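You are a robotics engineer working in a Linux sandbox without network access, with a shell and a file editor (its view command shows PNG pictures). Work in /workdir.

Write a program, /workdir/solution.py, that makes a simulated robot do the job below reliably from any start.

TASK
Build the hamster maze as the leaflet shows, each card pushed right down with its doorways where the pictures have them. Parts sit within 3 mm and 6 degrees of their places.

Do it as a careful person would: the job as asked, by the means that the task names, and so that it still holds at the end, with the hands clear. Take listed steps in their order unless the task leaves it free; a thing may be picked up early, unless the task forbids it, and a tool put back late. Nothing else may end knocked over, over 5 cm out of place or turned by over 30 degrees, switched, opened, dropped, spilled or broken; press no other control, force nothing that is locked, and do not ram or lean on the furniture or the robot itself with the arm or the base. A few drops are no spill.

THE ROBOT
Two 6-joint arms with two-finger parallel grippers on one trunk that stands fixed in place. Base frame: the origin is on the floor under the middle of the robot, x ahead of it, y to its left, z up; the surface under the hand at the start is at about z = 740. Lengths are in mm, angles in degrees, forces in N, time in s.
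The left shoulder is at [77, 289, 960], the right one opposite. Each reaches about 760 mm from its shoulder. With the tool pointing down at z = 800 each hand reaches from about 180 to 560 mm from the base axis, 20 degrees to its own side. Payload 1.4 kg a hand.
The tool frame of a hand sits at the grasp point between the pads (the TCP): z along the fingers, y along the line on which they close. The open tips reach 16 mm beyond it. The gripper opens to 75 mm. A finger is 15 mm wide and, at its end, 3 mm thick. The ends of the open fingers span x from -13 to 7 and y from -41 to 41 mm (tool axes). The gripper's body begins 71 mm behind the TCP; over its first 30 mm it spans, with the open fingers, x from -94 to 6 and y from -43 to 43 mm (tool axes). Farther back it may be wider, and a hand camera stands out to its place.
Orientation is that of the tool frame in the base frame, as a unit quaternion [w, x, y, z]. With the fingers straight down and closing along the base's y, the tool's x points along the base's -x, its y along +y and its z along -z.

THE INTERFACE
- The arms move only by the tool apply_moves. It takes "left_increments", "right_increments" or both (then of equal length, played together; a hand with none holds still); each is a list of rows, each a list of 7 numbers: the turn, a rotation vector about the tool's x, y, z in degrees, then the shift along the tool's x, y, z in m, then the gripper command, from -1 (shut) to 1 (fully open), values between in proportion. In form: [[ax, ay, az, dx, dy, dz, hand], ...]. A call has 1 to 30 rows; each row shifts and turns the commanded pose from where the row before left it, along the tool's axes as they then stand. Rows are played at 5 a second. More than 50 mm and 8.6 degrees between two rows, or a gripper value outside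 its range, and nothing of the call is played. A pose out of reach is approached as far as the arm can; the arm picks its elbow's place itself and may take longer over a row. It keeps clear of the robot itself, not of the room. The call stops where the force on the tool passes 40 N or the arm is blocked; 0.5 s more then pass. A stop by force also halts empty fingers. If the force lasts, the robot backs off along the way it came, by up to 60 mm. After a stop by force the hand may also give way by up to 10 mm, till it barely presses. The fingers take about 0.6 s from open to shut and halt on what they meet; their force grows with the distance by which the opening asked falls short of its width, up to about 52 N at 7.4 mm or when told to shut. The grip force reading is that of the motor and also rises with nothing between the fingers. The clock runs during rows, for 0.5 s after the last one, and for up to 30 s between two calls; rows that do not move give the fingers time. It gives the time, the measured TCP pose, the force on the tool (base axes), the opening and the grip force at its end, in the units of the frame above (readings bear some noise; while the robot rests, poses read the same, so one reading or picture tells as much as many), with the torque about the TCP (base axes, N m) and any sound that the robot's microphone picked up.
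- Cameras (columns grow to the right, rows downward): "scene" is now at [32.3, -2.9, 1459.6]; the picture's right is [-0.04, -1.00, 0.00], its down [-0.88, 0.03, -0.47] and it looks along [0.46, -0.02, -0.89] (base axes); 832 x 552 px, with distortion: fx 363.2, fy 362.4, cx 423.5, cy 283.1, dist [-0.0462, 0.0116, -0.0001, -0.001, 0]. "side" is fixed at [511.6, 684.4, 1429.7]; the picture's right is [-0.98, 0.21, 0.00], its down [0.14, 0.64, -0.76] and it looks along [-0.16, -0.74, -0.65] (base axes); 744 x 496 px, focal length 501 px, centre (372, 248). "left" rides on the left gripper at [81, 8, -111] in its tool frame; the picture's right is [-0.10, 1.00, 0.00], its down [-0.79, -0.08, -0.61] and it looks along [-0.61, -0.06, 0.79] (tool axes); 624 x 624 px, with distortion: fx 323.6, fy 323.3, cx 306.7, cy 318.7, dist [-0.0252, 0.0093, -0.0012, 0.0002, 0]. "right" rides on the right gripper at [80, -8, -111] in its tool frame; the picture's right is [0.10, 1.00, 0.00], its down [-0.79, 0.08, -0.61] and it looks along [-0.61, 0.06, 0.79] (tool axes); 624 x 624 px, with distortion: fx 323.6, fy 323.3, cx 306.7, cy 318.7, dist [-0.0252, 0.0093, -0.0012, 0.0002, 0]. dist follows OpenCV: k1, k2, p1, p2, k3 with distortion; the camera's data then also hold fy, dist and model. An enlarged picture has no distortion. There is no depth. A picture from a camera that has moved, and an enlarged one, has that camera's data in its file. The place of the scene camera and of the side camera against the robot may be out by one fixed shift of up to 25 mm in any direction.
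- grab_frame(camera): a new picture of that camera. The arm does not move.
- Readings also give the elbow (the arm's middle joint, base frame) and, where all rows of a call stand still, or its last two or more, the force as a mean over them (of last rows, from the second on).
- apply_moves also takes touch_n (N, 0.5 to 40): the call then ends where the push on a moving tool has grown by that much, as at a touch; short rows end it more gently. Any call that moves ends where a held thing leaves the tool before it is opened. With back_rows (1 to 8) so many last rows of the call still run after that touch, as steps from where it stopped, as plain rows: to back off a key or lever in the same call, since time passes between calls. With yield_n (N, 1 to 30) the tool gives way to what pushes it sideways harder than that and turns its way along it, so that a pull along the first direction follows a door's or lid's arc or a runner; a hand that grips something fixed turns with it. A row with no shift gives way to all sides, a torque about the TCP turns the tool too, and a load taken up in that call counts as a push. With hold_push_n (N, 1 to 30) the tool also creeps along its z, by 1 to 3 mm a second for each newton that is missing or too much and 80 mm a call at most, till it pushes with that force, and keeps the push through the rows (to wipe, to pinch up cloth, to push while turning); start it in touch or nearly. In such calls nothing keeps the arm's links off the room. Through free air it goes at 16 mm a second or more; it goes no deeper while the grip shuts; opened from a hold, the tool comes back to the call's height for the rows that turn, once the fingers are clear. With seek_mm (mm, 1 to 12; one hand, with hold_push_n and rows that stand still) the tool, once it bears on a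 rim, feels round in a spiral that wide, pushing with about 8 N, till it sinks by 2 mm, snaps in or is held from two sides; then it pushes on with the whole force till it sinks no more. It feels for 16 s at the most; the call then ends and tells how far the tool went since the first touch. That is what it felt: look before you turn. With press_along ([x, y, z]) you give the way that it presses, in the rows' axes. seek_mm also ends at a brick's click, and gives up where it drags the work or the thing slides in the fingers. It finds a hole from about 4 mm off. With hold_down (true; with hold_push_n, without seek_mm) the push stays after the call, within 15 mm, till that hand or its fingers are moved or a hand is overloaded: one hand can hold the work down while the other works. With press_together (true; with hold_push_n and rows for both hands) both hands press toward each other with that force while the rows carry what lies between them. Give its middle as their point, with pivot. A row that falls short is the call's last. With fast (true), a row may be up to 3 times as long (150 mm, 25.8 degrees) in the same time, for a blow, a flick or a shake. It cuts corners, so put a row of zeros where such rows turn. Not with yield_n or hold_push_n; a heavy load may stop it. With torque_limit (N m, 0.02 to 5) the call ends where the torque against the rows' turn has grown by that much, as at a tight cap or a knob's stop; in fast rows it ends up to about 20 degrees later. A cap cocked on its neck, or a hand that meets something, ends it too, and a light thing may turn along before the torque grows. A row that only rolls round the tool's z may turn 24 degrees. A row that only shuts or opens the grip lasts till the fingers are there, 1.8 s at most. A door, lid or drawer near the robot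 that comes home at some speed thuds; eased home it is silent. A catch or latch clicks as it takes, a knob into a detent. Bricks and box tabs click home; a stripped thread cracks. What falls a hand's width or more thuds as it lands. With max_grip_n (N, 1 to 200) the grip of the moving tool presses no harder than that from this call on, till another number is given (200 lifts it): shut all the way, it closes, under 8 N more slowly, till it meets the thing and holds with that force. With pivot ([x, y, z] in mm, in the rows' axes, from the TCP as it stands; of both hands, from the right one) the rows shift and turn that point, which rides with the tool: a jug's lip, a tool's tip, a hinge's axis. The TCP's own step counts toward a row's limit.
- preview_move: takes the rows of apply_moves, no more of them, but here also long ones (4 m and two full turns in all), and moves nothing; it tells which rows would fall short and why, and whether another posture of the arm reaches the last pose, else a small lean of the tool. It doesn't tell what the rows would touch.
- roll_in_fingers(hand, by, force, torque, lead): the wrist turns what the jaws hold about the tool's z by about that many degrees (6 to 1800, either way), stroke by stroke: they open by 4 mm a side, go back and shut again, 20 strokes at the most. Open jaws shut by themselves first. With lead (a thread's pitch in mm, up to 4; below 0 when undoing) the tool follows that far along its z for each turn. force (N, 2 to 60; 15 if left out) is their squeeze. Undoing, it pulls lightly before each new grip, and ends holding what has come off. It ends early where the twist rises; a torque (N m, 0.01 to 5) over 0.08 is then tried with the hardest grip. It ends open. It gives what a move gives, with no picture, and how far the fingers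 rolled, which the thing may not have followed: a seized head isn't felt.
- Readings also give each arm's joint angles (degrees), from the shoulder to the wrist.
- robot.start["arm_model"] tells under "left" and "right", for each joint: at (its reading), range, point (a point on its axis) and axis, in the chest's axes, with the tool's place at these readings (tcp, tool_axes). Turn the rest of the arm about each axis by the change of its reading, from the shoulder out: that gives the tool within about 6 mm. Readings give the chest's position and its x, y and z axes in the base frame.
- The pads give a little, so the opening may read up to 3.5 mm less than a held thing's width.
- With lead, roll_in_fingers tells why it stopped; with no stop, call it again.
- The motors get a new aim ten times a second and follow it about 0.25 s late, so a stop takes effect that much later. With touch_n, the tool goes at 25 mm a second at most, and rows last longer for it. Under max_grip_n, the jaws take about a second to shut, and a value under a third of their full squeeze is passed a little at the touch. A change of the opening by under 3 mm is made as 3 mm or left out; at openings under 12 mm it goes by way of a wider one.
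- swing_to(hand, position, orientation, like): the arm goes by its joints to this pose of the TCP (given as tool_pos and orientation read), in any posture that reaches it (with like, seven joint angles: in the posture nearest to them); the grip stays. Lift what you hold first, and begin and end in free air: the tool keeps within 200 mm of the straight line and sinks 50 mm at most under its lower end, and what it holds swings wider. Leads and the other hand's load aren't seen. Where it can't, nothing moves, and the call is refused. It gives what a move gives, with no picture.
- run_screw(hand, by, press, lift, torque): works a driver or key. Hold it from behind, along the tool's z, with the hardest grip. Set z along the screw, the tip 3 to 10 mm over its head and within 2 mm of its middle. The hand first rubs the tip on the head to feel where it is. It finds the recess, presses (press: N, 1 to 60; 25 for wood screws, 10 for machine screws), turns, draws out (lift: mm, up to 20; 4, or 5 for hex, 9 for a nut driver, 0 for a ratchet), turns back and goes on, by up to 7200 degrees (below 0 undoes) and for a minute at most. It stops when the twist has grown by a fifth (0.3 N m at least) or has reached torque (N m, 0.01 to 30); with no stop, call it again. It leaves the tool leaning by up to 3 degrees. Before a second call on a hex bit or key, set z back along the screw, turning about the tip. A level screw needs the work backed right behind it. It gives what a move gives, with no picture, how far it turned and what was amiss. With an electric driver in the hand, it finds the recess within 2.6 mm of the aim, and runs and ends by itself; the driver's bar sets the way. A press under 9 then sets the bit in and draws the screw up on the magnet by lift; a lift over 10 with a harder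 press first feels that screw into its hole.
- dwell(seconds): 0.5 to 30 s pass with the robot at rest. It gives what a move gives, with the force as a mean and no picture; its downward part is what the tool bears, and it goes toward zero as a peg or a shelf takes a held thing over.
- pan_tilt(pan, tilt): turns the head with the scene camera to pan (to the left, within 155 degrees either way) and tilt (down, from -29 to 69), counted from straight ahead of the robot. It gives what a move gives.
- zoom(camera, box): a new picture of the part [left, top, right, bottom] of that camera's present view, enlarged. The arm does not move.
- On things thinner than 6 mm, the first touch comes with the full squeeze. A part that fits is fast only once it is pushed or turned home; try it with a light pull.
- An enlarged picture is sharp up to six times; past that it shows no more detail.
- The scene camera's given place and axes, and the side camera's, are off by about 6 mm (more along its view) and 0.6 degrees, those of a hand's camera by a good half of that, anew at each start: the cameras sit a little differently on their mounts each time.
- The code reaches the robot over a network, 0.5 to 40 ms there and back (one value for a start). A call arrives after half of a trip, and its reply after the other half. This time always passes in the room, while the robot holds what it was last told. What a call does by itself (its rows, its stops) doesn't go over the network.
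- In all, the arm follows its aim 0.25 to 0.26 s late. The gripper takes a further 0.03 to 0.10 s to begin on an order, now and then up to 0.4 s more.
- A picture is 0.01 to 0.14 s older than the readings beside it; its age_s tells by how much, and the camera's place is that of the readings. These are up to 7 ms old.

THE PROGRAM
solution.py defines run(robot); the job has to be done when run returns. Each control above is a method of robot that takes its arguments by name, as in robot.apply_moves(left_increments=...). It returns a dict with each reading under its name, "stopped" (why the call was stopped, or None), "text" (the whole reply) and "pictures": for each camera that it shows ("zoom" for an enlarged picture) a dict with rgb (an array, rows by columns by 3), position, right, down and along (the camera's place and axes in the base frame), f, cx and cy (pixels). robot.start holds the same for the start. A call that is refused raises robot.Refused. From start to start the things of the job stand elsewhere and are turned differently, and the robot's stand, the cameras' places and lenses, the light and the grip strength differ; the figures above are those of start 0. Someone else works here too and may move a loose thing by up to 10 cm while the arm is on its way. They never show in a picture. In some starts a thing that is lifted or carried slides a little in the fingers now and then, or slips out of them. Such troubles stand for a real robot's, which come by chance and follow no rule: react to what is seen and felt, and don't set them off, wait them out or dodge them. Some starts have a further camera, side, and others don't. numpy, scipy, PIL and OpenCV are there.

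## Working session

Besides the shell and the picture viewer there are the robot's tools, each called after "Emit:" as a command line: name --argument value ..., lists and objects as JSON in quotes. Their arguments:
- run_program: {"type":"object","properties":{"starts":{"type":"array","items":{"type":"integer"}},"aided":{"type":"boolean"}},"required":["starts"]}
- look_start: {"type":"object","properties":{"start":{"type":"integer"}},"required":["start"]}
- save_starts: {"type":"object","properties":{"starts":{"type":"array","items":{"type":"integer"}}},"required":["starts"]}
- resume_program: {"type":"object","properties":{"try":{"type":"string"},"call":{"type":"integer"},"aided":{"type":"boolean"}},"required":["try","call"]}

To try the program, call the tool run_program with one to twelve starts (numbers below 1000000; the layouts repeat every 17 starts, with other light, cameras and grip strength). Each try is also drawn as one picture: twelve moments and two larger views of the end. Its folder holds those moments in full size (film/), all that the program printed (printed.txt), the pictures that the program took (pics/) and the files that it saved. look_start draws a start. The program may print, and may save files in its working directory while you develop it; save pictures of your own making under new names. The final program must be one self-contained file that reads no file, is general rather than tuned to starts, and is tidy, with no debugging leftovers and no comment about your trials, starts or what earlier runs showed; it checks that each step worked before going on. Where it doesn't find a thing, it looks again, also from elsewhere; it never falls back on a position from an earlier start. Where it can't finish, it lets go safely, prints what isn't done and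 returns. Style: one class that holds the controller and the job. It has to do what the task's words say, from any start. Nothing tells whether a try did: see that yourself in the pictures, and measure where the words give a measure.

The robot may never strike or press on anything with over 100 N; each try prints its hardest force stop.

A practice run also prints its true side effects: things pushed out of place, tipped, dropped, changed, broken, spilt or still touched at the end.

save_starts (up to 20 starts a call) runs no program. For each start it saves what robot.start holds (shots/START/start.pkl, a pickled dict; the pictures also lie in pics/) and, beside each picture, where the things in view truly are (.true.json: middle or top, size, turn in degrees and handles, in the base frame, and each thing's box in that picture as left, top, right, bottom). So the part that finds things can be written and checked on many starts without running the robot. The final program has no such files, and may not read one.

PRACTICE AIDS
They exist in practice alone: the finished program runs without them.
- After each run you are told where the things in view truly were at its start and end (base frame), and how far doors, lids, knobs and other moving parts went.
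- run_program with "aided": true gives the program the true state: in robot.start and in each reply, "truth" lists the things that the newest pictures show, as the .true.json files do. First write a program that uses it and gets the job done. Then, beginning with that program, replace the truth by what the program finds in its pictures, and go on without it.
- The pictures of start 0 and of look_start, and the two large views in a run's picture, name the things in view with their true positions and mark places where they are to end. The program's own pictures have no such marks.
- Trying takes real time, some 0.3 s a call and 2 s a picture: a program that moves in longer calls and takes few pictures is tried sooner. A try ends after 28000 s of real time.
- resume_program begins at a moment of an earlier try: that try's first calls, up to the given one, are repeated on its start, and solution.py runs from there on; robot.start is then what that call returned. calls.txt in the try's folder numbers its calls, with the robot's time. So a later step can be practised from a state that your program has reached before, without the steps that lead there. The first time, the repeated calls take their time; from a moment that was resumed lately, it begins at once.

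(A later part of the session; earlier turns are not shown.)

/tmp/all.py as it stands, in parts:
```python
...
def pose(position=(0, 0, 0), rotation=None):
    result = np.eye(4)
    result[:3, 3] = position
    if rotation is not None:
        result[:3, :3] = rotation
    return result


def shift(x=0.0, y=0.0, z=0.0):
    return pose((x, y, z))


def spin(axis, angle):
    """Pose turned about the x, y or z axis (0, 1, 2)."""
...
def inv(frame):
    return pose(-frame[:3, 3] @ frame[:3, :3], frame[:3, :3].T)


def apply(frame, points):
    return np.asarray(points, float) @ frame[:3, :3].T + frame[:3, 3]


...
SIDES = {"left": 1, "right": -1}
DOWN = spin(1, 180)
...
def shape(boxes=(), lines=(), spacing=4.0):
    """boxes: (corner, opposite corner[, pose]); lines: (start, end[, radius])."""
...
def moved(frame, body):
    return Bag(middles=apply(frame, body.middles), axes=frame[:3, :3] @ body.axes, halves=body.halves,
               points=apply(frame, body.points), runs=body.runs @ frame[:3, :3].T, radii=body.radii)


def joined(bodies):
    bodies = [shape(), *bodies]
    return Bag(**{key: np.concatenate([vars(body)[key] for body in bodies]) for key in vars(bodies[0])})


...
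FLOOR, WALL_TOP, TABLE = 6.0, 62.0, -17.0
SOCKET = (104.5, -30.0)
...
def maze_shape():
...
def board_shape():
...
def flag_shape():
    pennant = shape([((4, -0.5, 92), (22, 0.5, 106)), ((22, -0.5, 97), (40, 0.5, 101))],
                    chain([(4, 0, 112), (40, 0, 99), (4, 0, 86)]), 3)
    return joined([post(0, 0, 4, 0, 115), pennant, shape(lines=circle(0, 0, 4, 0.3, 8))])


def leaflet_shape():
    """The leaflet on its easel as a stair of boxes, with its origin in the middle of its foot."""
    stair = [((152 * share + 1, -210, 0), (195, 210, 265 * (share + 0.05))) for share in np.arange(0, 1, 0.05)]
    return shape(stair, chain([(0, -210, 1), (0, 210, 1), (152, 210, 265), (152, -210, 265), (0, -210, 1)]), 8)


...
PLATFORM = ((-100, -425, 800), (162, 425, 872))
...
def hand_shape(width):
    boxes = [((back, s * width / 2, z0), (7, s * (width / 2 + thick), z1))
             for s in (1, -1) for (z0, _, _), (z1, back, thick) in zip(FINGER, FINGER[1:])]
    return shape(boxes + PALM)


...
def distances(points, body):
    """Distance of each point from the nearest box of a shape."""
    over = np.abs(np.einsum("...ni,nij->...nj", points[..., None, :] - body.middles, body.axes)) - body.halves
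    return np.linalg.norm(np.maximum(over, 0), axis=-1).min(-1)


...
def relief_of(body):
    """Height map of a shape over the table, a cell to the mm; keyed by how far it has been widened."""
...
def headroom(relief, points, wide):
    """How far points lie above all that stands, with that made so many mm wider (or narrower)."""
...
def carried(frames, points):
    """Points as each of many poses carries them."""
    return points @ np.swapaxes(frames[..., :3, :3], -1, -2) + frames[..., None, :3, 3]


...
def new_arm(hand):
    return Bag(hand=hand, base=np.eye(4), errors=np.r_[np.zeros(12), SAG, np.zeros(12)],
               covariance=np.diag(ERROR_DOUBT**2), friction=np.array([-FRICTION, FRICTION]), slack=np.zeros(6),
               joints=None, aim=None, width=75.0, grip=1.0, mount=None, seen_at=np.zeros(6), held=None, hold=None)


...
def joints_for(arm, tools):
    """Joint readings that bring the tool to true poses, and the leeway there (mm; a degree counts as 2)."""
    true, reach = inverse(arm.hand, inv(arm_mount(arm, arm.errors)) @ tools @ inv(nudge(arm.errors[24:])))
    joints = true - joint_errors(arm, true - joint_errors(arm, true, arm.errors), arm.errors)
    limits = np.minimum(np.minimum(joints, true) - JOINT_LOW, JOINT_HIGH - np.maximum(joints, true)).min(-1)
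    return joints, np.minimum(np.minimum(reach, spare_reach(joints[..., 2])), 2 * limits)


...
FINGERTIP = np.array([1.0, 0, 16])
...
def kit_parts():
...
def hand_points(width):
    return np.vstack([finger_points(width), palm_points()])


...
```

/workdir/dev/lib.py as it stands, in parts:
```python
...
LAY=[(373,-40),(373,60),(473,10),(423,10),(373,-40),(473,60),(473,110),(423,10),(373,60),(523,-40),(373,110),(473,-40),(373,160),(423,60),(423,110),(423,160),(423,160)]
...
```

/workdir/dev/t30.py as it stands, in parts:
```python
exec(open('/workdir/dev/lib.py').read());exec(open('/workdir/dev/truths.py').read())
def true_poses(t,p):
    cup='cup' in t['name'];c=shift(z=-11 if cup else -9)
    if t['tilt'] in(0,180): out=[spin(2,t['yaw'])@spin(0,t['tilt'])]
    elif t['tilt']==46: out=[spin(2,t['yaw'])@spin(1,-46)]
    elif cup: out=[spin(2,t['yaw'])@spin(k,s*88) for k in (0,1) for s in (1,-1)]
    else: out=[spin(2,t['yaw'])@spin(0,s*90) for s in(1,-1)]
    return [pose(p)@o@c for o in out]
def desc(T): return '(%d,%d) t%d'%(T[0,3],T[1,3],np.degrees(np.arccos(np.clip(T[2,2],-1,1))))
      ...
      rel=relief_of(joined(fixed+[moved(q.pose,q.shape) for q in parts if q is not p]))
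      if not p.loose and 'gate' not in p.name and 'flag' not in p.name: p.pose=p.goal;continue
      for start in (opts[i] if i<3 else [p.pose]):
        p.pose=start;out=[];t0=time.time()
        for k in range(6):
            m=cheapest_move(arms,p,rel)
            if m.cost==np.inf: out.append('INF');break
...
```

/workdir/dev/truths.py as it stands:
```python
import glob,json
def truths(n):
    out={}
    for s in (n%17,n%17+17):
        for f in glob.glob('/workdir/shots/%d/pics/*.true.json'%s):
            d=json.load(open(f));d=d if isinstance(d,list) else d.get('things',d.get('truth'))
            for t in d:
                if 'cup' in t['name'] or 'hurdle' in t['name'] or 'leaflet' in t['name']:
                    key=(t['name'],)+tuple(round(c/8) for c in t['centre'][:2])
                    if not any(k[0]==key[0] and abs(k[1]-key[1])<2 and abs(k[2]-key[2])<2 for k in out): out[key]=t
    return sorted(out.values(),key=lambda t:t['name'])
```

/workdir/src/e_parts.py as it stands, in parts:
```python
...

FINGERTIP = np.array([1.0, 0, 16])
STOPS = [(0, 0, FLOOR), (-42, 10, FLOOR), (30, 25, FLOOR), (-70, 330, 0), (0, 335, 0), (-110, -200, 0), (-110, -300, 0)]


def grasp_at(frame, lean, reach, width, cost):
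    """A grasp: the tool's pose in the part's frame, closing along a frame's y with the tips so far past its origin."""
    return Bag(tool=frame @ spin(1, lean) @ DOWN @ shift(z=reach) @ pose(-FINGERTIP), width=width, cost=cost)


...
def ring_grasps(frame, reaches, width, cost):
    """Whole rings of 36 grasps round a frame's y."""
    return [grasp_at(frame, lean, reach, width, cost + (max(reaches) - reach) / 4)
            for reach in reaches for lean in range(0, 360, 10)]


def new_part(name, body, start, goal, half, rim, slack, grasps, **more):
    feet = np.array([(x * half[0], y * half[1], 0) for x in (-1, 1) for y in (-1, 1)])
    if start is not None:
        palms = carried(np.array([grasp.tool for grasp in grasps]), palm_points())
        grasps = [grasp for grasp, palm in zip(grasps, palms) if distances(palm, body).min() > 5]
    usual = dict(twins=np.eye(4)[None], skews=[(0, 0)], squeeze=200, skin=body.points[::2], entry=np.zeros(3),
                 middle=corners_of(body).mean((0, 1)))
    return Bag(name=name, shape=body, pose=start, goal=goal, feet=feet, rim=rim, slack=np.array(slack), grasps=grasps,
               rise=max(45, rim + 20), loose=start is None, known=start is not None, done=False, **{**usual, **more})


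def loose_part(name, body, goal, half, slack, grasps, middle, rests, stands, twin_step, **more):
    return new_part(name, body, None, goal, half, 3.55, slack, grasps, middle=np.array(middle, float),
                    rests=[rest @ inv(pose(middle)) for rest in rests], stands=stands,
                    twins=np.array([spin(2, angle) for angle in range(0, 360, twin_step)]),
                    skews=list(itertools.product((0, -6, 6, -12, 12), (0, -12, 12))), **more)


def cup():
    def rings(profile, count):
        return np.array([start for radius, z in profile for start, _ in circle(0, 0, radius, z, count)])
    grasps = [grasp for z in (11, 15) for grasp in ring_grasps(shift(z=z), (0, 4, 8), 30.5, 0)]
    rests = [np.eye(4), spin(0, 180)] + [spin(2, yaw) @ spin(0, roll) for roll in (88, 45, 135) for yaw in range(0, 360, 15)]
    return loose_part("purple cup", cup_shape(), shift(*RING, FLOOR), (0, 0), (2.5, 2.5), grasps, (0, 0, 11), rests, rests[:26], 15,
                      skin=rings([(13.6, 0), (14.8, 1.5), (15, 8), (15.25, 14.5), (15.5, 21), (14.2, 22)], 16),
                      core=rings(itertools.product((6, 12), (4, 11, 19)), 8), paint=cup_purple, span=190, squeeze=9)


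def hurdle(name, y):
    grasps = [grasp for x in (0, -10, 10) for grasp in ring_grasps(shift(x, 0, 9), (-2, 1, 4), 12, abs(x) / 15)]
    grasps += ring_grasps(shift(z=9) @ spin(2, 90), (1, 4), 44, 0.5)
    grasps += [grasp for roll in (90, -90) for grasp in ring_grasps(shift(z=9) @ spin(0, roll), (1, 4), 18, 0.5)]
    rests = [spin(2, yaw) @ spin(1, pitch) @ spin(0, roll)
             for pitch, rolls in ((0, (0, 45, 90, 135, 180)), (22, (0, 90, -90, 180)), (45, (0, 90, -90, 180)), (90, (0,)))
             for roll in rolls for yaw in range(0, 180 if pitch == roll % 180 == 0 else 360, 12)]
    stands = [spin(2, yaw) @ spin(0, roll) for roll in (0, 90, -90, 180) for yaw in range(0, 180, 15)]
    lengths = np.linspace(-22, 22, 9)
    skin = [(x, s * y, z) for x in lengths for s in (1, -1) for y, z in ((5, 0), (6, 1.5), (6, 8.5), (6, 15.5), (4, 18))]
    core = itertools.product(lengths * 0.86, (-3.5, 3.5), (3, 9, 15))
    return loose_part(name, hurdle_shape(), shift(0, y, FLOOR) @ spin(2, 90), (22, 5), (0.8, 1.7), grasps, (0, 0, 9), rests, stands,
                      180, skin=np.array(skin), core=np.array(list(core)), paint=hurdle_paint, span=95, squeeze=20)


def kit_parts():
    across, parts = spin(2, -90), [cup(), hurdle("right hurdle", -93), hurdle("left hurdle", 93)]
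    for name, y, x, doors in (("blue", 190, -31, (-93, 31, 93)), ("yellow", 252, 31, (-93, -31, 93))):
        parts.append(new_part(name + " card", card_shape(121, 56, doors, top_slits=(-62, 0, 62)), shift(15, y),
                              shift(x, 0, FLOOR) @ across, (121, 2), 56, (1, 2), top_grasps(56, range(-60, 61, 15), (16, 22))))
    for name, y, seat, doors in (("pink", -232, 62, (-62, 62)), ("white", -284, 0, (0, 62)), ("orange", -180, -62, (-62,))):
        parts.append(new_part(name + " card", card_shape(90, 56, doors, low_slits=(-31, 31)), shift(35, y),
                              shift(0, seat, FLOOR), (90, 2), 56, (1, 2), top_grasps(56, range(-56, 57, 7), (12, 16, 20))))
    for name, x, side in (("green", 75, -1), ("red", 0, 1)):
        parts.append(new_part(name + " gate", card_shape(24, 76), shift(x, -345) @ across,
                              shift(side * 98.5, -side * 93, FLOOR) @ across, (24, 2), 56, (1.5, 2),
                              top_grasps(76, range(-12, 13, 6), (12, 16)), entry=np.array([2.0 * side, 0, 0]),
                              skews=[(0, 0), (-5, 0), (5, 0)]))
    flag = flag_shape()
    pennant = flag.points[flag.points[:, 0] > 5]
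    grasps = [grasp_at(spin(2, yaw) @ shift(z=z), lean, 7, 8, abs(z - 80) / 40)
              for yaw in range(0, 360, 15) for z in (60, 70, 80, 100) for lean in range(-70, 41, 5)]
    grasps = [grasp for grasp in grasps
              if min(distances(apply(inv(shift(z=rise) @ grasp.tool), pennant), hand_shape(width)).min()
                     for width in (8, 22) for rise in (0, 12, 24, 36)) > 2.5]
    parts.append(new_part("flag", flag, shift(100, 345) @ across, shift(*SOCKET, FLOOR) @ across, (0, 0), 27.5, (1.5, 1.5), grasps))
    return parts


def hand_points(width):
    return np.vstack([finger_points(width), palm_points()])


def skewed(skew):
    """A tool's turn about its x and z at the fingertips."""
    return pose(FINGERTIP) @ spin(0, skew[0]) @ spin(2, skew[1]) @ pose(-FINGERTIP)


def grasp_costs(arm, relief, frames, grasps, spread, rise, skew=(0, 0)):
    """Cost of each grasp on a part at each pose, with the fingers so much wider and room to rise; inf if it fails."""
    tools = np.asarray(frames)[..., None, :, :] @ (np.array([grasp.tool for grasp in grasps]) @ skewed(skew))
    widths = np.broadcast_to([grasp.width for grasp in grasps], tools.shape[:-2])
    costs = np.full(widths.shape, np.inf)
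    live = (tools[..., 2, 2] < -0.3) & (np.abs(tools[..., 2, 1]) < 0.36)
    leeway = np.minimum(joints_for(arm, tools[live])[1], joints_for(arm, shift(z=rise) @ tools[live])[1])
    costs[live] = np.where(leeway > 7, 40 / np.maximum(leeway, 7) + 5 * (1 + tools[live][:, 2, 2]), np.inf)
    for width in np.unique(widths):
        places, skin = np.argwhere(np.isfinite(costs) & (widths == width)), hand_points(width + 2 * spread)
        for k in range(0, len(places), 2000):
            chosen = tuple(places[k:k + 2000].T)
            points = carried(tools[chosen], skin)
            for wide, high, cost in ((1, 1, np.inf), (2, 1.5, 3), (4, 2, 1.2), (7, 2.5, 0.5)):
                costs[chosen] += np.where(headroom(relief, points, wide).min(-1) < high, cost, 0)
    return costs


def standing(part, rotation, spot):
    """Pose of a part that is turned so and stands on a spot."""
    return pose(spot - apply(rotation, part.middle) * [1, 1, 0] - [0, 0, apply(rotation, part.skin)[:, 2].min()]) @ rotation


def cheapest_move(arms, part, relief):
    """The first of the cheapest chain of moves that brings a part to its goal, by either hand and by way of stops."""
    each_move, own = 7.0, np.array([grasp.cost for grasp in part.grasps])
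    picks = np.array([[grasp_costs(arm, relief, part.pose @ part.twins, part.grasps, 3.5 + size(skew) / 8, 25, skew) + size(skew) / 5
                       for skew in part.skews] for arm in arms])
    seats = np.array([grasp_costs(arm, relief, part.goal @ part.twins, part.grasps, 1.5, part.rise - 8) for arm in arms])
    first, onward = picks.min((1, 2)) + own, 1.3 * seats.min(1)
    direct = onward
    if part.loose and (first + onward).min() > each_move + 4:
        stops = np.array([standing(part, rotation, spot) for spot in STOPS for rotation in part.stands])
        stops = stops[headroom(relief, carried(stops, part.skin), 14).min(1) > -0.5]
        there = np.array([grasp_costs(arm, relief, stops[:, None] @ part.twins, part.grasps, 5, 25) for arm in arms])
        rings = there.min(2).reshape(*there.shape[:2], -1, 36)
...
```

```bash
cd /workdir; cat > dev/t31.py <<'E'
import sys;A=sys.argv[1:];sys.argv=sys.argv[:1]
exec(open('/workdir/dev/t30.py').read())
rng=np.random.default_rng(0)
for n,i in ((3,2),(9,2),(5,1),(7,2),(8,2),(16,2),(12,2),(0,1),(2,1)):
    arms=[new_arm(h) for h in SIDES];parts=kit_parts()
    for a in arms: a.base=inv(shift(*LAY[n],757))
    fixed=[maze_shape(),board_shape(),moved(shift(205,40,TABLE),leaflet_shape()),moved(arms[0].base,shape([PLATFORM]))]
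    T=[t for t in truths(n) if 'leaf' not in t['name']]
    P=true_poses(T[i],np.array(T[i]['centre'])-[*LAY[n],757])[0]
    body=joined(fixed+[moved(q.pose,q.shape) for q in parts[3:]]);rel=relief_of(body);part=parts[1]
    print('layout',n,T[i]['centre'],apply(P,[0,0,9]),T[i]['yaw'],T[i]['tilt'])
    for name,F,w,half in(('faces',shift(z=9),12,(22,9)),('ends',shift(z=9)@spin(2,90),44,(6,9)),('tb',shift(z=9)@spin(0,90),18,(22,6))):
      for skm in (0,15,30):
        N=40000;lean=rng.uniform(0,360,N);off=rng.uniform(-1,1,(N,2))*(np.array(half)-3);sk=rng.uniform(-1,1,(N,2))*[skm*.7,skm];flip=rng.integers(0,2,N)*180
        def sp(k,a):
            M=np.tile(np.eye(4),(len(a),1,1));M[:,:3,:3]=Rotation.from_rotvec(np.outer(np.radians(a),np.eye(3)[k])).as_matrix();return M
        O=np.tile(np.eye(4),(N,1,1));O[:,0,3]=off[:,0];O[:,2,3]=off[:,1]
        tools=P@F@O@sp(1,lean)@sp(2,flip)@DOWN@shift(z=2)@sp(0,sk[:,0])@sp(2,sk[:,1])@pose(-FINGERTIP)
        ok=(tools[:,2,2]<-.3)&(np.abs(tools[:,2,1])<.5)
        le=np.max([joints_for(a,tools)[1] for a in arms],0);ok&=le>8
        idx=np.nonzero(ok)[0]
        if not len(idx): continue
        pts=carried(tools[idx],hand_points(w+6+skm/4));c=np.zeros(len(idx))-1
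        for wd in range(0,8): c+=headroom(rel,pts,wd).min(1)>1
        best=idx[c==c.max()];k=best[np.argmin(np.linalg.norm(off[best]/half,axis=1)+np.linalg.norm(sk[best],axis=1)/20)]
        print('  ',name,skm,'clear',c.max(),len(best),'off',off[k],'sk',sk[k],'lean %.0f'%np.degrees(np.arcsin(-tools[k,2,0])),'x',tools[k,:3,0],'lee %.0f'%le[k])
E
timeout 550 python3 dev/t31.py
```

```text
layout 3 [413.0, 229.0, 766.0] [-10. 219.   9.] -27.0 0
   faces 0 clear -1.0 4938 off [-0.28  0.04] sk [-0. -0.] lean 2 x [-0.89  0.45 -0.03] lee 96
   faces 15 clear -1.0 5174 off [ 0.77 -0.65] sk [-0.71  0.35] lean 51 x [-0.56  0.29 -0.78] lee 43
   faces 30 clear -1.0 5100 off [ 1.17 -0.71] sk [1.73 0.98] lean 62 x [-0.41  0.23 -0.88] lee 30
   ends 0 clear -1.0 12426 off [-0.03 -0.07] sk [-0. -0.] lean -36 x [-0.37 -0.72  0.59] lee 49
   ends 15 clear -1.0 12706 off [0.19 0.63] sk [-0.5   0.88] lean -24 x [0.43 0.81 0.4 ] lee 60
   ends 30 clear 5.0 1 off [-2.52  3.93] sk [ -5.8  -27.05] lean 16 x [ 0.02 -0.96 -0.28] lee 28
layout 9 [646.0, 127.0, 766.0] [123. 167.   9.] 180.0 0
   faces 0 clear -1.0 2336 off [-0.45 -0.07] sk [ 0. -0.] lean 35 x [-0.82  0.   -0.57] lee 26
   faces 15 clear -1.0 2350 off [-1.51 -0.31] sk [ 1.28 -0.84] lean 40 x [-0.77 -0.01 -0.64] lee 46
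   faces 30 clear -1.0 2255 off [-3.47 -1.05] sk [ 2.38 -1.74] lean 55 x [-0.57 -0.03 -0.82] lee 101
   ends 15 clear -1.0 109 off [0.07 0.03] sk [-10.34   8.86] lean 66 x [ 0.15  0.37 -0.92] lee 28
   ends 30 clear 3.0 1 off [0.21 3.15] sk [-18.21 -20.64] lean 33 x [-0.33  0.77 -0.55] lee 8
layout 5 [635.0, 414.0, 746.0] [162. 354. -11.] 89.0 90
   ends 0 clear 1.0 8 off [0.44 0.11] sk [-0. -0.] lean 28 x [-0.88  0.02 -0.47] lee 26
   ends 15 clear 2.0 1 off [1.48 2.81] sk [ 2.42 -0.56] lean 28 x [-0.88  0.01 -0.47] lee 22
   ends 30 clear 1.0 1 off [1.98 4.67] sk [2.83 7.69] lean 25 x [-0.89  0.15 -0.43] lee 9
   tb 15 clear -1.0 357 off [-0.41  0.34] sk [ 8.57 -1.08] lean 65 x [ 0.01 -0.43 -0.9 ] lee 10
   tb 30 clear -1.0 1786 off [-1.31 -0.24] sk [-9.94  1.75] lean -20 x [0.05 0.94 0.35] lee 10
layout 7 [259.0, 38.0, 746.0] [-164.   28.  -11.] 104.0 90
   ends 0 clear 4.0 1 off [ 1.52 -5.94] sk [-0.  0.] lean 14 x [ 0.94  0.23 -0.24] lee 10
   ends 15 clear 3.0 2 off [0.12 3.45] sk [-2.73 14.17] lean -1 x [ 1.   -0.    0.02] lee 8
   ends 30 clear 4.0 1 off [ 2.86 -5.1 ] sk [-2.08 19.95] lean 9 x [ 0.98 -0.11 -0.16] lee 13
   tb 0 clear 2.0 17 off [17.51 -1.25] sk [ 0. -0.] lean 51 x [-0.15  0.61 -0.78] lee 27
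   tb 15 clear 1.0 7 off [18.93 -0.91] sk [7.41 4.26] lean -16 x [ 0.16 -0.95  0.27] lee 55
   tb 30 clear 0.0 2 off [18.66 -2.26] sk [-12.53  16.38] lean 7 x [ 0.04  0.99 -0.12] lee 88
layout 8 [205.0, 143.0, 746.0] [-168.   83.  -11.] 64.0 90
   ends 0 clear -1.0 11832 off [-0.02 -0.04] sk [-0.  0.] lean -13 x [ 0.88 -0.43  0.22] lee 46
   ends 15 clear -1.0 11726 off [ 0.03 -0.11] sk [0.29 2.02] lean -26 x [-0.79  0.42  0.44] lee 74
   ends 30 clear -1.0 10570 off [0.21 0.9 ] sk [0.43 0.8 ] lean -36 x [ 0.72 -0.37  0.58] lee 11
   tb 0 clear -1.0 15096 off [-0.21 -0.02] sk [-0.  0.] lean 21 x [ 0.41  0.84 -0.37] lee 46
   tb 15 clear 1.0 1 off [-18.54  -1.52] sk [ -6.38 -13.79] lean -5 x [-0.21 -0.97  0.09] lee 15
   tb 30 clear 1.0 2 off [-11.42  -2.33] sk [ -3.38 -29.51] lean 20 x [-0.09  0.93 -0.34] lee 50
layout 16 [471.0, 317.0, 766.0] [ 48. 157.   9.] -171.0 0
   faces 0 clear 3.0 8 off [-12.24   5.27] sk [-0. -0.] lean 12 x [-0.97 -0.15 -0.21] lee 109
   faces 15 clear 2.0 6 off [-6.97  5.25] sk [0.76 6.47] lean 4 x [-1.   -0.04 -0.07] lee 82
   faces 30 clear 0.0 2 off [-0.15  4.82] sk [2.98 9.34] lean 8 x [-0.99  0.01 -0.13] lee 97
   ends 0 clear 1.0 6 off [1.32 4.38] sk [0. 0.] lean 24 x [-0.14  0.91 -0.4 ] lee 61
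   ends 15 clear 5.0 4 off [-0.26  5.68] sk [4.61 4.83] lean 17 x [ 0.07 -0.95 -0.3 ] lee 52
   ends 30 clear 4.0 2 off [-1.73  4.28] sk [6.94 8.13] lean 22 x [-0.    0.93 -0.38] lee 41
layout 12 [377.0, 564.0, 746.0] [  4. 404. -11.] 9.0 90
   ends 0 clear 7.0 281 off [ 0.17 -3.91] sk [-0. -0.] lean -19 x [ 0.15 -0.93  0.33] lee 43
   ends 15 clear 7.0 152 off [ 0.48 -2.08] sk [-1.1  4. ] lean -1 x [ 0.09 -1.    0.02] lee 79
   ends 30 clear 7.0 33 off [-1.   -2.45] sk [-2.86  4.13] lean 0 x [ 0.08 -1.   -0.01] lee 77
   tb 0 clear 0.0 17 off [16.68 -1.87] sk [0. 0.] lean -15 x [-0.96 -0.15  0.26] lee 12
   tb 15 clear -1.0 5047 off [-0.25 -0.69] sk [-0.06  0.01] lean 36 x [-0.8  -0.13 -0.59] lee 103
   tb 30 clear -1.0 5292 off [ 1.72 -0.01] sk [ 0.25 -1.45] lean -14 x [-0.95 -0.18  0.25] lee 26
layout 0 [537.0, 96.0, 746.0] [164. 136. -11.] 92.0 90
   ends 0 clear 7.0 28 off [0.2  2.83] sk [-0.  0.] lean 14 x [-0.97 -0.03 -0.24] lee 29
   ends 15 clear 7.0 4 off [-0.15  3.23] sk [2.77 3.04] lean 14 x [-0.97  0.02 -0.24] lee 33
   ends 30 clear 5.0 1 off [2.22 1.1 ] sk [-6.98 -1.06] lean 18 x [-0.95 -0.05 -0.31] lee 32
   tb 0 clear -1.0 9661 off [0.01 0.02] sk [0. 0.] lean -68 x [ 0.01 -0.37  0.93] lee 32
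   tb 15 clear -1.0 8440 off [-1.75 -0.38] sk [0.52 0.33] lean 69 x [-0.01  0.36 -0.93] lee 41
   tb 30 clear -1.0 6674 off [-2.74  0.14] sk [0.33 0.05] lean 53 x [ 0.02 -0.6  -0.8 ] lee 22
layout 2 [315.0, 241.0, 762.0] [-158.  231.    5.] 17.0 46
   faces 0 clear 7.0 641 off [0.28 0.22] sk [-0.  0.] lean 5 x [-0.95 -0.29 -0.08] lee 88
   faces 15 clear 7.0 659 off [ 0.24 -0.81] sk [-2.38 -1.82] lean 16 x [-0.91 -0.31 -0.28] lee 68
   faces 30 clear 7.0 856 off [1.19 0.27] sk [ 1.84 -1.49] lean 18 x [-0.9  -0.3  -0.31] lee 61
   ends 15 clear 7.0 1 off [2.82 2.89] sk [ 10.44 -14.05] lean 47 x [ 0.23  0.65 -0.73] lee 10
   ends 30 clear 7.0 865 off [ 0.22 -0.08] sk [16.52  1.72] lean 6 x [-0.15  0.98 -0.1 ] lee 29
   tb 15 clear 6.0 1 off [14.82 -2.89] sk [-9.4  13.06] lean 50 x [-0.55  0.34 -0.76] lee 55
   tb 30 clear 7.0 24 off [ 9.8  -0.59] sk [20.24  3.78] lean -22 x [ 0.52 -0.76  0.38] lee 38
```

```bash
cd /workdir; python3 - <<'E'
s=open('src/e_parts.py').read()
s=s.replace("skews=[(0, 0)], squeeze=200,","skews=[(0, 0, 0)], squeeze=200, gape=20,")
s=s.replace("""twins=np.array([spin(2, angle) for angle in range(0, 360, twin_step)]),
                    skews=list(itertools.product((0, -6, 6, -12, 12), (0, -12, 12))), **more)""","""twins=np.array([spin(2, angle) for angle in range(0, 360, twin_step)]), **more)""")
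s=s.replace("span=190, squeeze=9)","span=190, squeeze=9,\n                      skews=list(itertools.product((0, -6, 6, -12, 12), (0, -12, 12), (0,))))")
s=s.replace("span=95, squeeze=20)","span=95, squeeze=20,\n                      skews=list(itertools.product(range(-18, 19, 6), range(-24, 25, 8), (0, -4, 4))))")
s=s.replace("""for x in (0, -10, 10) for grasp in ring_grasps(shift(x, 0, 9), (-2, 1, 4), 12, abs(x) / 15)]
    grasps += ring_grasps(shift(z=9) @ spin(2, 90), (1, 4), 44, 0.5)
    grasps += [grasp for roll in (90, -90) for grasp in ring_grasps(shift(z=9) @ spin(0, roll), (1, 4), 18, 0.5)]""","""for x in (0, -8, 8, -16, 16) for grasp in ring_grasps(shift(x, 0, 9), (-2, 1, 4), 12, x * x / 120)]
    grasps += ring_grasps(shift(z=9) @ spin(2, 90), (-2, 1, 4), 44, 0.5)
    grasps += [grasp for x in (0, -16, 16) for roll in (90, -90)
               for grasp in ring_grasps(shift(x, 0, 9) @ spin(0, roll), (0, 3), 18, 0.5 + x * x / 120)]""")
s=s.replace("skews=[(0, 0), (-5, 0), (5, 0)]","skews=[(0, 0, 0), (-5, 0, 0), (5, 0, 0)]")
s=s.replace("""for width in (8, 22) for rise in (0, 12, 24, 36)) > 2.5]""","""for width, rise in ((8, 0), (20, 0), (48, 0), (48, 15), (48, 30), (48, 45))) > 2.5]""")
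s=s.replace("(1.5, 1.5), grasps))","(1.5, 1.5), grasps, gape=40))")
s=s[:s.index("def skewed")]+'''def skewed(skew):
    """A tool's turn about its x and z at the fingertips, and its shift along x."""
    return pose(FINGERTIP) @ spin(0, skew[0]) @ spin(2, skew[1]) @ shift(skew[2]) @ pose(-FINGERTIP)


def least_gape(skew):
    """By how much the fingers must open beyond a part's width to get round it."""
    return 5 + abs(skew[0]) / 5.5 + abs(skew[1]) / 3.3


def grasp_costs(arm, relief, frames, grasps, gape, rise, skew=(0, 0, 0)):
    """Cost of each grasp on a part at each pose, with the fingers so much wider and room to rise; inf if it fails."""
    tools = np.asarray(frames)[..., None, :, :] @ (np.array([grasp.tool for grasp in grasps]) @ skewed(skew))
    widths = np.broadcast_to([grasp.width for grasp in grasps], tools.shape[:-2])
    costs = np.full(widths.shape, np.inf)
    live = (tools[..., 2, 2] < -0.3) & (np.abs(tools[..., 2, 1]) < 0.36)
    leeway = np.minimum(joints_for(arm, tools[live])[1], joints_for(arm, shift(z=rise) @ tools[live])[1])
    costs[live] = np.where(leeway > 7, 40 / np.maximum(leeway, 7) + 5 * (1 + tools[live][:, 2, 2]), np.inf)
    for width in np.unique(widths):
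        places, skin = np.argwhere(np.isfinite(costs) & (widths == width)), hand_points(width + gape)
        for k in range(0, len(places), 2000):
            chosen = places[k:k + 2000]
            points = carried(tools[tuple(chosen.T)], skin)
            for wide, high, cost in ((8, 2.5, 0.5), (5, 2, 1.2), (3, 1.5, 3), (2, 1.2, 5), (1, 1, 8), (0, 0.5, 12), (-1, 0, np.inf)):
                close = headroom(relief, points, wide).min(-1) < high
                chosen, points = chosen[close], points[close]
                costs[tuple(chosen.T)] += cost
    return costs + abs(skew[0]) * (0.1 + widths / 90) + abs(skew[1]) / 5 + abs(skew[2]) / 3


def standing(part, rotation, spot):
    """Pose of a part that is turned so and stands on a spot."""
    return pose(spot - apply(rotation, part.middle) * [1, 1, 0] - [0, 0, apply(rotation, part.skin)[:, 2].min()]) @ rotation


def least(values):
    return np.unravel_index(values.argmin(), values.shape)


def seat_costs(arm, part, relief, grasps):
    return 1.3 * grasp_costs(arm, relief, part.goal @ part.twins, grasps, 2, part.rise - 8)


def stopovers(arms, part, relief):
    """Poses in which a loose part can be set down, the cost from each to its goal, and that of each arm's grasps."""
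    stops = np.array([standing(part, rotation, spot) for spot in STOPS for rotation in part.stands])
    stops = stops[headroom(relief, carried(stops, part.skin), 14).min(1) > -0.5]
    there = np.array([grasp_costs(arm, relief, stops[:, None] @ part.twins, part.grasps, 9, 25).min(1) for arm in arms])
    rings = there.reshape(*there.shape[:2], -1, 36)
    tipped = np.min([np.roll(rings, k, -1) + k * k for k in range(-2, 3)], 0).reshape(there.shape)
    onward = direct = np.array([seat_costs(arm, part, relief, part.grasps).min(0) for arm in arms])
    for _ in range(4):
        costs = (there + [grasp.cost for grasp in part.grasps] + onward[:, None]).min((0, 2)) + MOVE_COST
        onward = np.minimum(direct, (tipped + costs[:, None]).min(1))
    return stops, costs, onward


def best_pick(arms, part, relief):
    """The arm and grasp that begin the cheapest chain of moves to a part's goal."""
    picks = np.array([[grasp_costs(arm, relief, part.pose @ part.twins, part.grasps, least_gape(skew), 25, skew)
                       for skew in part.skews] for arm in arms])
    first = picks.min((1, 2)) + [grasp.cost for grasp in part.grasps]
    onward = np.array([seat_costs(arm, part, relief, part.grasps).min(0) for arm in arms])
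    if part.loose and (first + onward).min() > first.min() + MOVE_COST + 2:
        onward = stopovers(arms, part, relief)[2]
    a, g = least(first + onward)
    skew, twin = least(picks[a, ..., g])
    return Bag(cost=first[a, g] + onward[a, g], arm=arms[a], grasp=part.grasps[g], twin=part.twins[twin], skew=part.skews[skew])


def best_place(arms, arm, relief):
    """Where to put the part in a hand, as it is held: at its goal, or else at a stop, tipped a little if need be."""
    part, grasp = arm.held, Bag(tool=inv(arm.hold), width=arm.width + 1)
    costs = seat_costs(arm, part, relief, [grasp])[:, 0]
    places = [Bag(cost=costs.min(), pose=part.goal @ part.twins[costs.argmin()], rest=None)]
    if part.loose and costs.min() > MOVE_COST + 4:
        stops, onward, _ = stopovers(arms, part, relief)
        frames, middle = stops[:, None] @ part.twins, pose(apply(arm.hold, part.middle))
        for angle in range(-20, 21, 10):
            tipped = grasp.tool @ middle @ spin(1, angle) @ inv(middle)
            costs = grasp_costs(arm, relief, frames, [Bag(tool=tipped, width=grasp.width)], 9, 25)[..., 0] + onward[:, None]
            rest = frames[least(costs)]
            places.append(Bag(cost=costs.min() + angle**2 / 100, pose=rest @ tipped @ arm.hold, rest=rest))
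    return min(places, key=lambda place: place.cost)
'''
s=s.replace("FINGERTIP = np.array([1.0, 0, 16])\n","FINGERTIP = np.array([1.0, 0, 16])\nMOVE_COST = 7.0\n")
open('src/e_parts.py','w').write(s)
s=open('dev/t30.py').read()
s=s[:s.index("            m=cheapest_move")]+'''            m=best_pick(arms,p,rel)
            if m.cost==np.inf: out.append('INF');break
            m.arm.held,m.arm.hold,m.arm.width=p,inv(m.grasp.tool),m.grasp.width-1;q=best_place(arms,m.arm,rel)
            a,b=p.pose@m.twin@m.grasp.tool@skewed(m.skew),q.pose@m.grasp.tool
            pts=apply(a,hand_points(m.grasp.width+least_gape(m.skew)));cl=sum(headroom(rel,pts,w).min()>1 for w in range(-1,9))-2
            out.append('%.1f %s w%d cl%d lean %d>%d%s %.1f %s'%(m.cost,m.arm.hand[0],m.grasp.width,cl,np.degrees(np.arcsin(-a[2,0])),np.degrees(np.arcsin(-b[2,0])),' sk%s'%(m.skew,) if any(m.skew) else '',q.cost,'GOAL' if q.rest is None else desc(q.rest)))
            if q.rest is None: break
            p.pose=q.rest
        print(n,p.name[:6],desc(start),' | '.join(out),'%.0fs'%(time.time()-t0),flush=True)
      p.pose=p.goal
'''
s=s.replace("for start in (opts[i] if","for start in (opts[i][:2 if i==0 else 1] if").replace("for k in (0,1) for s in (1,-1)","for k in (0,) for s in (1,-1)")
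open('dev/t30.py','w').write(s)
E
export OMP_NUM_THREADS=1; (timeout 570 python3 dev/t30.py 0 2 3 8 10 12 16 > /tmp/o1 2>&1 &  timeout 570 python3 dev/t30.py 9 5 6 7 11 13 14 15 > /tmp/o2 2>&1; wait); cat /tmp/o1 /tmp/o2
```

```text
0 purple (144,53) t0 5.5 r w30 cl5 lean -29>-29 1.9 GOAL 1s
0 right  (155,135) t90 28.7 l w44 cl4 lean 10>10 22.5 (-70,321) t90 | 14.7 l w44 cl8 lean -39>50 11.1 (0,0) t0 | 1.9 r w12 cl8 lean 10>10 0.6 GOAL 35s
0 left h (-96,410) t0 2.5 l w12 cl6 lean 0>0 0.8 GOAL 4s
0 green  (75,-345) t0 2.3 r w4 cl8 lean 10>10 1.0 GOAL 0s
0 red ga (0,-345) t0 2.5 r w4 cl8 lean -9>-9 1.8 GOAL 0s
0 flag (100,345) t0 5.7 l w8 cl8 lean 40>40 3.0 GOAL 0s
2 purple (8,385) t0 5.8 l w30 cl8 lean 50>50 3.6 GOAL 1s
2 right  (-151,232) t46 12.1 l w12 cl8 lean -14>30 sk(0, -24, 0) 3.2 GOAL 9s
2 left h (68,383) t0 3.9 l w12 cl8 lean 10>10 sk(6, 0, 0) 0.9 GOAL 3s
2 green  (75,-345) t0 4.9 r w4 cl8 lean 25>25 sk(5, 0, 0) 2.0 GOAL 0s
2 red ga (0,-345) t0 8.8 r w4 cl8 lean -39>-39 sk(-5, 0, 0) 5.3 GOAL 0s
2 flag (100,345) t0 INF 0s
3 purple (-49,408) t0 8.4 l w30 cl4 lean 40>40 2.8 GOAL 1s
3 right  (-140,296) t0 4.8 l w12 cl8 lean 30>30 1.7 GOAL 6s
3 left h (-10,219) t0 25.5 l w44 cl2 lean 20>20 sk(-6, -24, 0) 9.6 (0,335) t0 | 2.0 l w12 cl8 lean 10>10 0.7 GOAL 20s
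3 green  (75,-345) t0 3.4 r w4 cl8 lean 20>20 1.4 GOAL 0s
3 red ga (0,-345) t0 3.2 r w4 cl8 lean -9>-9 2.5 GOAL 0s
3 flag (100,345) t0 INF 0s
8 purple (-156,243) t88 15.7 l w30 cl5 lean -1>-1 12.4 (-64,320) t88 | 4.9 l w30 cl8 lean -37>50 3.4 GOAL 12s
8 purple (-177,244) t88 15.9 l w30 cl4 lean -7>-7 12.5 (-67,319) t88 | 5.0 l w30 cl8 lean -37>50 3.4 GOAL 10s
8 right  (18,346) t0 3.5 l w12 cl8 lean 20>20 1.6 GOAL 4s
8 left h (-176,86) t90 41.3 l w18 cl1 lean 18>20 sk(0, -24, 0) 22.4 (6,328) t90 | 14.7 l w44 cl8 lean 50>-39 10.4 (-70,330) t0 | 1.8 l w12 cl8 lean 0>0 0.6 GOAL 39s
8 green  (75,-345) t0 3.5 r w4 cl8 lean 25>25 1.5 GOAL 0s
8 red ga (0,-345) t0 3.9 r w4 cl8 lean 25>25 1.9 GOAL 0s
8 flag (100,345) t0 3.3 l w8 cl8 lean -4>-4 1.9 GOAL 0s
10 purple (-165,313) t0 15.4 l w30 cl6 lean 0>0 12.2 (-42,10) t0 | 4.8 r w30 cl7 lean -29>-29 2.7 GOAL 14s
10 right  (118,417) t180 34.3 l w44 cl8 lean -29>50 sk(6, 0, 0) 26.7 (-112,-291) t90 | 16.6 r w44 cl8 lean -29>50 13.6 (0,0) t0 | 3.5 l w12 cl8 lean 20>20 1.5 GOAL 36s
10 left h (-147,370) t0 1.9 l w12 cl8 lean 0>0 0.6 GOAL 4s
10 green  (75,-345) t0 4.3 r w4 cl8 lean 30>30 2.3 GOAL 0s
10 red ga (0,-345) t0 4.5 r w4 cl8 lean 30>30 2.5 GOAL 0s
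10 flag (100,345) t0 2.9 l w8 cl8 lean 0>0 1.6 GOAL 0s
12 purple (-137,417) t88 13.0 l w30 cl8 lean -1>-1 12.6 (-60,324) t88 | 5.2 l w30 cl8 lean -37>50 3.6 GOAL 10s
12 purple (-136,396) t88 11.0 l w30 cl8 lean -37>50 sk(6, 0, 0) 2.9 GOAL 4s
12 right  (-148,289) t0 3.9 l w12 cl8 lean 20>20 1.5 GOAL 4s
12 left h (2,412) t90 25.6 l w44 cl4 lean 28>-39 sk(-6, 8, -4) 14.4 (-70,330) t0 | 1.8 l w12 cl8 lean 0>0 0.6 GOAL 20s
12 green  (75,-345) t0 5.4 r w4 cl8 lean 40>40 3.0 GOAL 0s
12 red ga (0,-345) t0 4.7 l w4 cl8 lean 35>35 1.9 GOAL 0s
12 flag (100,345) t0 3.3 l w8 cl8 lean 0>0 1.3 GOAL 0s
16 purple (-153,410) t0 6.3 l w30 cl8 lean 40>40 2.6 GOAL 1s
16 right  (-10,356) t0 3.7 l w12 cl8 lean 20>20 1.6 GOAL 4s
16 left h (48,157) t0 8.8 l w12 cl2 lean 10>10 sk(0, 0, -4) 0.8 GOAL 4s
16 green  (75,-345) t0 6.3 r w4 cl8 lean 45>45 3.5 GOAL 0s
16 red ga (0,-345) t0 6.3 l w4 cl8 lean 45>45 3.1 GOAL 0s
16 flag (100,345) t0 47.4 l w8 cl8 lean 10>10 42.6 GOAL 0s
9 purple (-28,414) t0 8.8 l w30 cl8 lean 50>50 5.5 GOAL 1s
9 right  (-62,277) t0 13.0 l w12 cl5 lean 50>50 sk(6, 0, 0) 6.6 GOAL 9s
9 left h (123,167) t0 58.0 l w12 cl-1 lean 41>40 sk(-12, -8, -4) 14.6 (-70,330) t0 | 6.0 l w12 cl8 lean 20>20 4.1 GOAL 17s
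9 green  (75,-345) t0 INF 0s
9 red ga (0,-345) t0 INF 0s
9 flag (100,345) t0 INF 0s
5 purple (88,410) t0 8.3 l w30 cl6 lean 50>50 2.8 GOAL 1s
5 right  (153,354) t90 36.1 l w44 cl3 lean 30>30 sk(6, 0, -4) 25.2 (-105,-192) t90 | 16.1 r w44 cl8 lean 50>-39 11.5 (-110,-300) t0 | 2.9 r w12 cl8 lean 10>10 1.7 GOAL 25s
5 left h (-47,318) t0 2.0 l w12 cl8 lean 10>10 0.8 GOAL 4s
5 green  (75,-345) t0 5.7 r w4 cl8 lean 35>35 sk(5, 0, 0) 2.5 GOAL 0s
5 red ga (0,-345) t0 8.2 r w4 cl8 lean -44>-44 4.9 GOAL 0s
5 flag (100,345) t0 INF 0s
6 purple (-183,359) t88 13.4 l w30 cl8 lean 12>12 12.9 (-67,319) t88 | 5.2 l w30 cl8 lean -37>50 3.4 GOAL 7s
6 purple (-162,358) t88 9.2 l w30 cl8 lean -37>50 sk(0, 12, 0) 2.7 GOAL 0s
6 right  (-18,315) t0 4.1 l w12 cl8 lean 20>20 2.0 GOAL 5s
6 left h (19,381) t0 2.9 l w12 cl5 lean 10>10 0.8 GOAL 4s
6 green  (75,-345) t0 6.8 r w4 cl8 lean 45>45 sk(5, 0, 0) 3.1 GOAL 0s
6 red ga (0,-345) t0 9.4 r w4 cl8 lean -44>-44 6.1 GOAL 0s
6 flag (100,345) t0 INF 0s
7 purple (34,429) t88 12.9 l w30 cl8 lean -1>-1 12.4 (2,324) t88 | 4.9 l w30 cl8 lean -37>50 3.4 GOAL 8s
7 purple (33,408) t88 9.5 l w30 cl8 lean -37>50 sk(6, 0, 0) 2.7 GOAL 0s
7 right  (-92,336) t0 4.5 l w12 cl8 lean 30>30 1.7 GOAL 5s
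7 left h (-172,25) t90 34.0 r w44 cl3 lean 9>10 sk(0, 24, -4) 22.2 (-103,-206) t90 | 14.6 l w44 cl8 lean 50>-39 10.6 (-70,330) t0 | 2.0 l w12 cl8 lean 0>0 0.8 GOAL 37s
7 green  (75,-345) t0 3.4 r w4 cl8 lean 20>20 1.4 GOAL 0s
7 red ga (0,-345) t0 3.2 r w4 cl8 lean -9>-9 2.5 GOAL 0s
7 flag (100,345) t0 INF 0s
11 purple (-185,97) t88 14.0 r w30 cl7 lean 12>12 12.9 (-110,-289) t88 | 5.3 r w30 cl8 lean -37>50 3.6 GOAL 8s
11 purple (-164,96) t88 13.1 r w30 cl8 lean 8>8 12.6 (-110,-189) t88 | 5.1 r w30 cl8 lean -37>50 3.6 GOAL 8s
11 right  (-83,373) t0 7.0 l w12 cl8 lean 40>40 3.7 GOAL 4s
11 left h (-135,366) t0 2.6 l w12 cl8 lean 10>10 1.3 GOAL 5s
11 green  (75,-345) t0 4.0 r w4 cl8 lean 10>10 sk(5, 0, 0) 1.9 GOAL 0s
11 red ga (0,-345) t0 10.1 r w4 cl8 lean -39>-39 sk(-5, 0, 0) 5.6 GOAL 0s
11 flag (100,345) t0 INF 0s
13 purple (-17,361) t0 5.6 l w30 cl8 lean 50>50 3.3 GOAL 1s
13 right  (-148,239) t0 4.3 l w12 cl8 lean 20>20 1.8 GOAL 5s
13 left h (-54,410) t0 2.9 l w12 cl7 lean 0>0 0.7 GOAL 5s
13 green  (75,-345) t0 4.2 r w4 cl8 lean 30>30 1.9 GOAL 0s
13 red ga (0,-345) t0 5.2 r w4 cl8 lean -9>-9 4.1 GOAL 0s
13 flag (100,345) t0 8.1 l w8 cl8 lean -9>-9 5.3 GOAL 0s
14 purple (59,409) t0 8.4 l w30 cl6 lean 40>40 2.5 GOAL 1s
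14 right  (-65,317) t0 3.9 l w12 cl8 lean 20>20 1.6 GOAL 4s
14 left h (-134,174) t0 2.4 l w12 cl8 lean 0>0 0.7 GOAL 6s
14 green  (75,-345) t0 5.1 r w4 cl8 lean 35>35 2.8 GOAL 0s
14 red ga (0,-345) t0 7.0 r w4 cl8 lean 45>45 3.9 GOAL 0s
14 flag (100,345) t0 9.0 l w8 cl8 lean 0>0 5.3 GOAL 0s
15 purple (-77,310) t0 5.7 l w30 cl8 lean 50>50 3.4 GOAL 1s
15 right  (68,367) t0 6.9 l w12 cl5 lean 20>20 sk(12, 0, 0) 1.6 GOAL 4s
15 left h (-78,380) t0 1.9 l w12 cl8 lean 0>0 0.6 GOAL 4s
15 green  (75,-345) t0 6.3 r w4 cl8 lean 45>45 3.5 GOAL 0s
15 red ga (0,-345) t0 6.3 l w4 cl8 lean 45>45 3.1 GOAL 0s
15 flag (100,345) t0 47.4 l w8 cl8 lean 10>10 42.6 GOAL 0s
```

```bash
cd /workdir; cat > /tmp/t.py <<'E'
exec(open('/workdir/dev/t30.py').read())
t=time.time();parts=kit_parts();print(time.time()-t);p=parts[-1];print(len(p.grasps))
for n in (3,9,15):
    arms=[new_arm(h) for h in SIDES]
    for a in arms: a.base=inv(shift(*LAY[n],757))
    fixed=[maze_shape(),board_shape(),moved(shift(205,40,TABLE),leaflet_shape()),moved(arms[0].base,shape([PLATFORM]))]
    rel=relief_of(joined(fixed+[moved(q.goal,q.shape) for q in parts[:-1]]))
    a=grasp_costs(arms[0],rel,p.pose[None],p.grasps,5,25)[0];b=seat_costs(arms[0],p,rel,p.grasps)[0]
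    G=np.array([g.tool for g in p.grasps]);le=joints_for(arms[0],p.goal@G)[1]
    print(n,np.isfinite(a).sum(),np.isfinite(b).sum(),(le>7).sum())
    for k in np.argsort(-le)[:4]: print(le[k],(p.goal@G[k])[:3,2],(p.goal@G[k])[:3,3],a[k],b[k])
print(sorted({(round(np.degrees(np.arctan2(-g.tool[0,1],g.tool[1,1]))),round(np.degrees(np.arcsin(-g.tool[2,0])))) for g in p.grasps if g.tool[2,0]<-.6}))
E
python3 /tmp/t.py
```

```text
4.4845709800720215
356
3 199 21 41
95.10070559424555 [ 0.47 -0.81 -0.34] [100.44 -22.97  70.02] 4.379205522390587 inf
91.55953469072355 [ 0.22 -0.84 -0.5 ] [102.61 -22.95  71.37] 4.060221586499528 inf
85.04616696329653 [ 0.23 -0.88 -0.42] [102.5  -22.53  70.71] 5.575309023257361 inf
81.92022663506884 [ 0.66 -0.66 -0.34] [ 98.76 -24.26  70.02] 4.04603911855842 inf
9 16 0 5
72.89479993254633 [ 0.66 -0.66 -0.34] [ 98.76 -24.26  70.02] 3.8678070400533318 inf
55.271015757264706 [ 0.47 -0.81 -0.34] [100.44 -22.97  70.02] 4.1795611373599835 inf
24.786810859968455 [ 0.24 -0.91 -0.34] [102.4  -22.16  70.02] inf inf
24.62727798584882 [ 0.24 -0.91 -0.34] [102.4  -22.16  80.02] inf inf
15 116 110 156
76.7587202959981 [ 0.47 -0.81 -0.34] [100.44 -22.97  70.02] inf inf
74.63131164865975 [ 0.66 -0.66 -0.34] [ 98.76 -24.26  70.02] 4.386500004967574 inf
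68.18735457105942 [ 0.   -0.77 -0.64] [104.5  -23.75  72.55] inf 41.810157506726284
67.81487039941757 [ 0.22 -0.84 -0.5 ] [102.61 -22.95  71.37] inf inf
[(-45, 70), (-30, 70), (-15, 60), (-15, 65), (-15, 70), (0, 40), (0, 45), (0, 50), (0, 55), (0, 60), (0, 65), (0, 70), (15, 60), (15, 65), (15, 70), (30, 70), (45, 70), (180, 40), (180, 45), (180, 50), (180, 55), (180, 60), (180, 65), (180, 70)]
```

```bash
cd /workdir; python3 - <<'E'
s=open('src/e_parts.py').read()
a=s.index("    flag = flag_shape()");b=s.index("def hand_points")
s=s[:a]+'''    return parts + [flag(shift(100, 345) @ across, shift(*SOCKET, FLOOR) @ across)]


'''+s[b:]
s=s.replace("def kit_parts():",'''def flag(start, goal):
    body, hands = flag_shape(), [hand_shape(8), hand_shape(28)]
    pennant = body.points[body.points[:, 0] > 7]
    sweep = np.vstack([pennant - [0, 0, rise] for rise in (0, 15, 30, 45)])
    grasps = [grasp_at(spin(2, yaw) @ shift(z=z), lean, 1, 8, abs(z - 75) / 40)
              for yaw in range(0, 360, 10) for z in (62, 70, 78, 86) for lean in range(-65, 41, 5)]
    grasps = [grasp for grasp in grasps if distances(apply(inv(grasp.tool), pennant), hands[0]).min() > 0.7
              and distances(apply(inv(grasp.tool), sweep), hands[1]).min() > 3]
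    return new_part("flag", body, start, goal, (0, 0), 27.5, (1.5, 1.5), grasps)


def kit_parts():''').replace(" gape=20,","")
open('src/e_parts.py','w').write(s)
s=open('dev/t30.py').read()
s=s.replace("      if not p.loose and 'gate'","      if os.environ.get('ONLY','') not in p.name or not p.loose and 'gate'").replace("def true_poses","import os\ndef true_poses")
open('dev/t30.py','w').write(s)
E
python3 /tmp/t.py | tail -1; ONLY=flag python3 dev/t30.py 0 1 2 3 5 6 9 11 12 15
```

```text
[(-50, 50), (-50, 55), (-50, 60), (-50, 65), (-40, 45), (-40, 50), (-40, 55), (-40, 60), (-40, 65), (-30, 40), (-30, 45), (-30, 50), (-30, 55), (-30, 60), (-30, 65), (-20, 40), (-20, 45), (-20, 50), (-20, 55), (-20, 60), (-20, 65), (-10, 40), (-10, 45), (-10, 50), (-10, 55), (-10, 60), (-10, 65), (0, 40), (0, 45), (0, 50), (0, 55), (0, 60), (0, 65), (10, 40), (10, 45), (10, 50), (10, 55), (10, 60), (10, 65), (20, 40), (20, 45), (20, 50), (20, 55), (20, 60), (20, 65), (30, 40), (30, 45), (30, 50), (30, 55), (30, 60), (30, 65), (40, 45), (40, 50), (40, 55), (40, 60), (40, 65), (50, 50), (50, 55), (50, 60), (50, 65), (180, 40), (180, 45), (180, 50), (180, 55), (180, 60), (180, 65)]
0 flag (100,345) t0 4.1 l w8 cl8 lean 40>40 2.2 GOAL 0s
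1 flag (100,345) t0 3.4 l w8 cl8 lean -4>-4 2.2 GOAL 0s
2 flag (100,345) t0 5.3 l w8 cl8 lean 45>45 3.0 GOAL 0s
3 flag (100,345) t0 4.4 l w8 cl8 lean 40>40 2.4 GOAL 0s
5 flag (100,345) t0 5.2 l w8 cl8 lean 45>45 2.7 GOAL 0s
6 flag (100,345) t0 5.5 l w8 cl8 lean 50>50 2.8 GOAL 0s
9 flag (100,345) t0 7.5 l w8 cl8 lean 55>55 4.7 GOAL 0s
11 flag (100,345) t0 5.8 l w8 cl8 lean 50>50 3.4 GOAL 0s
12 flag (100,345) t0 2.8 l w8 cl8 lean 5>5 1.4 GOAL 0s
15 flag (100,345) t0 5.3 l w8 cl8 lean 45>45 2.3 GOAL 0s
```

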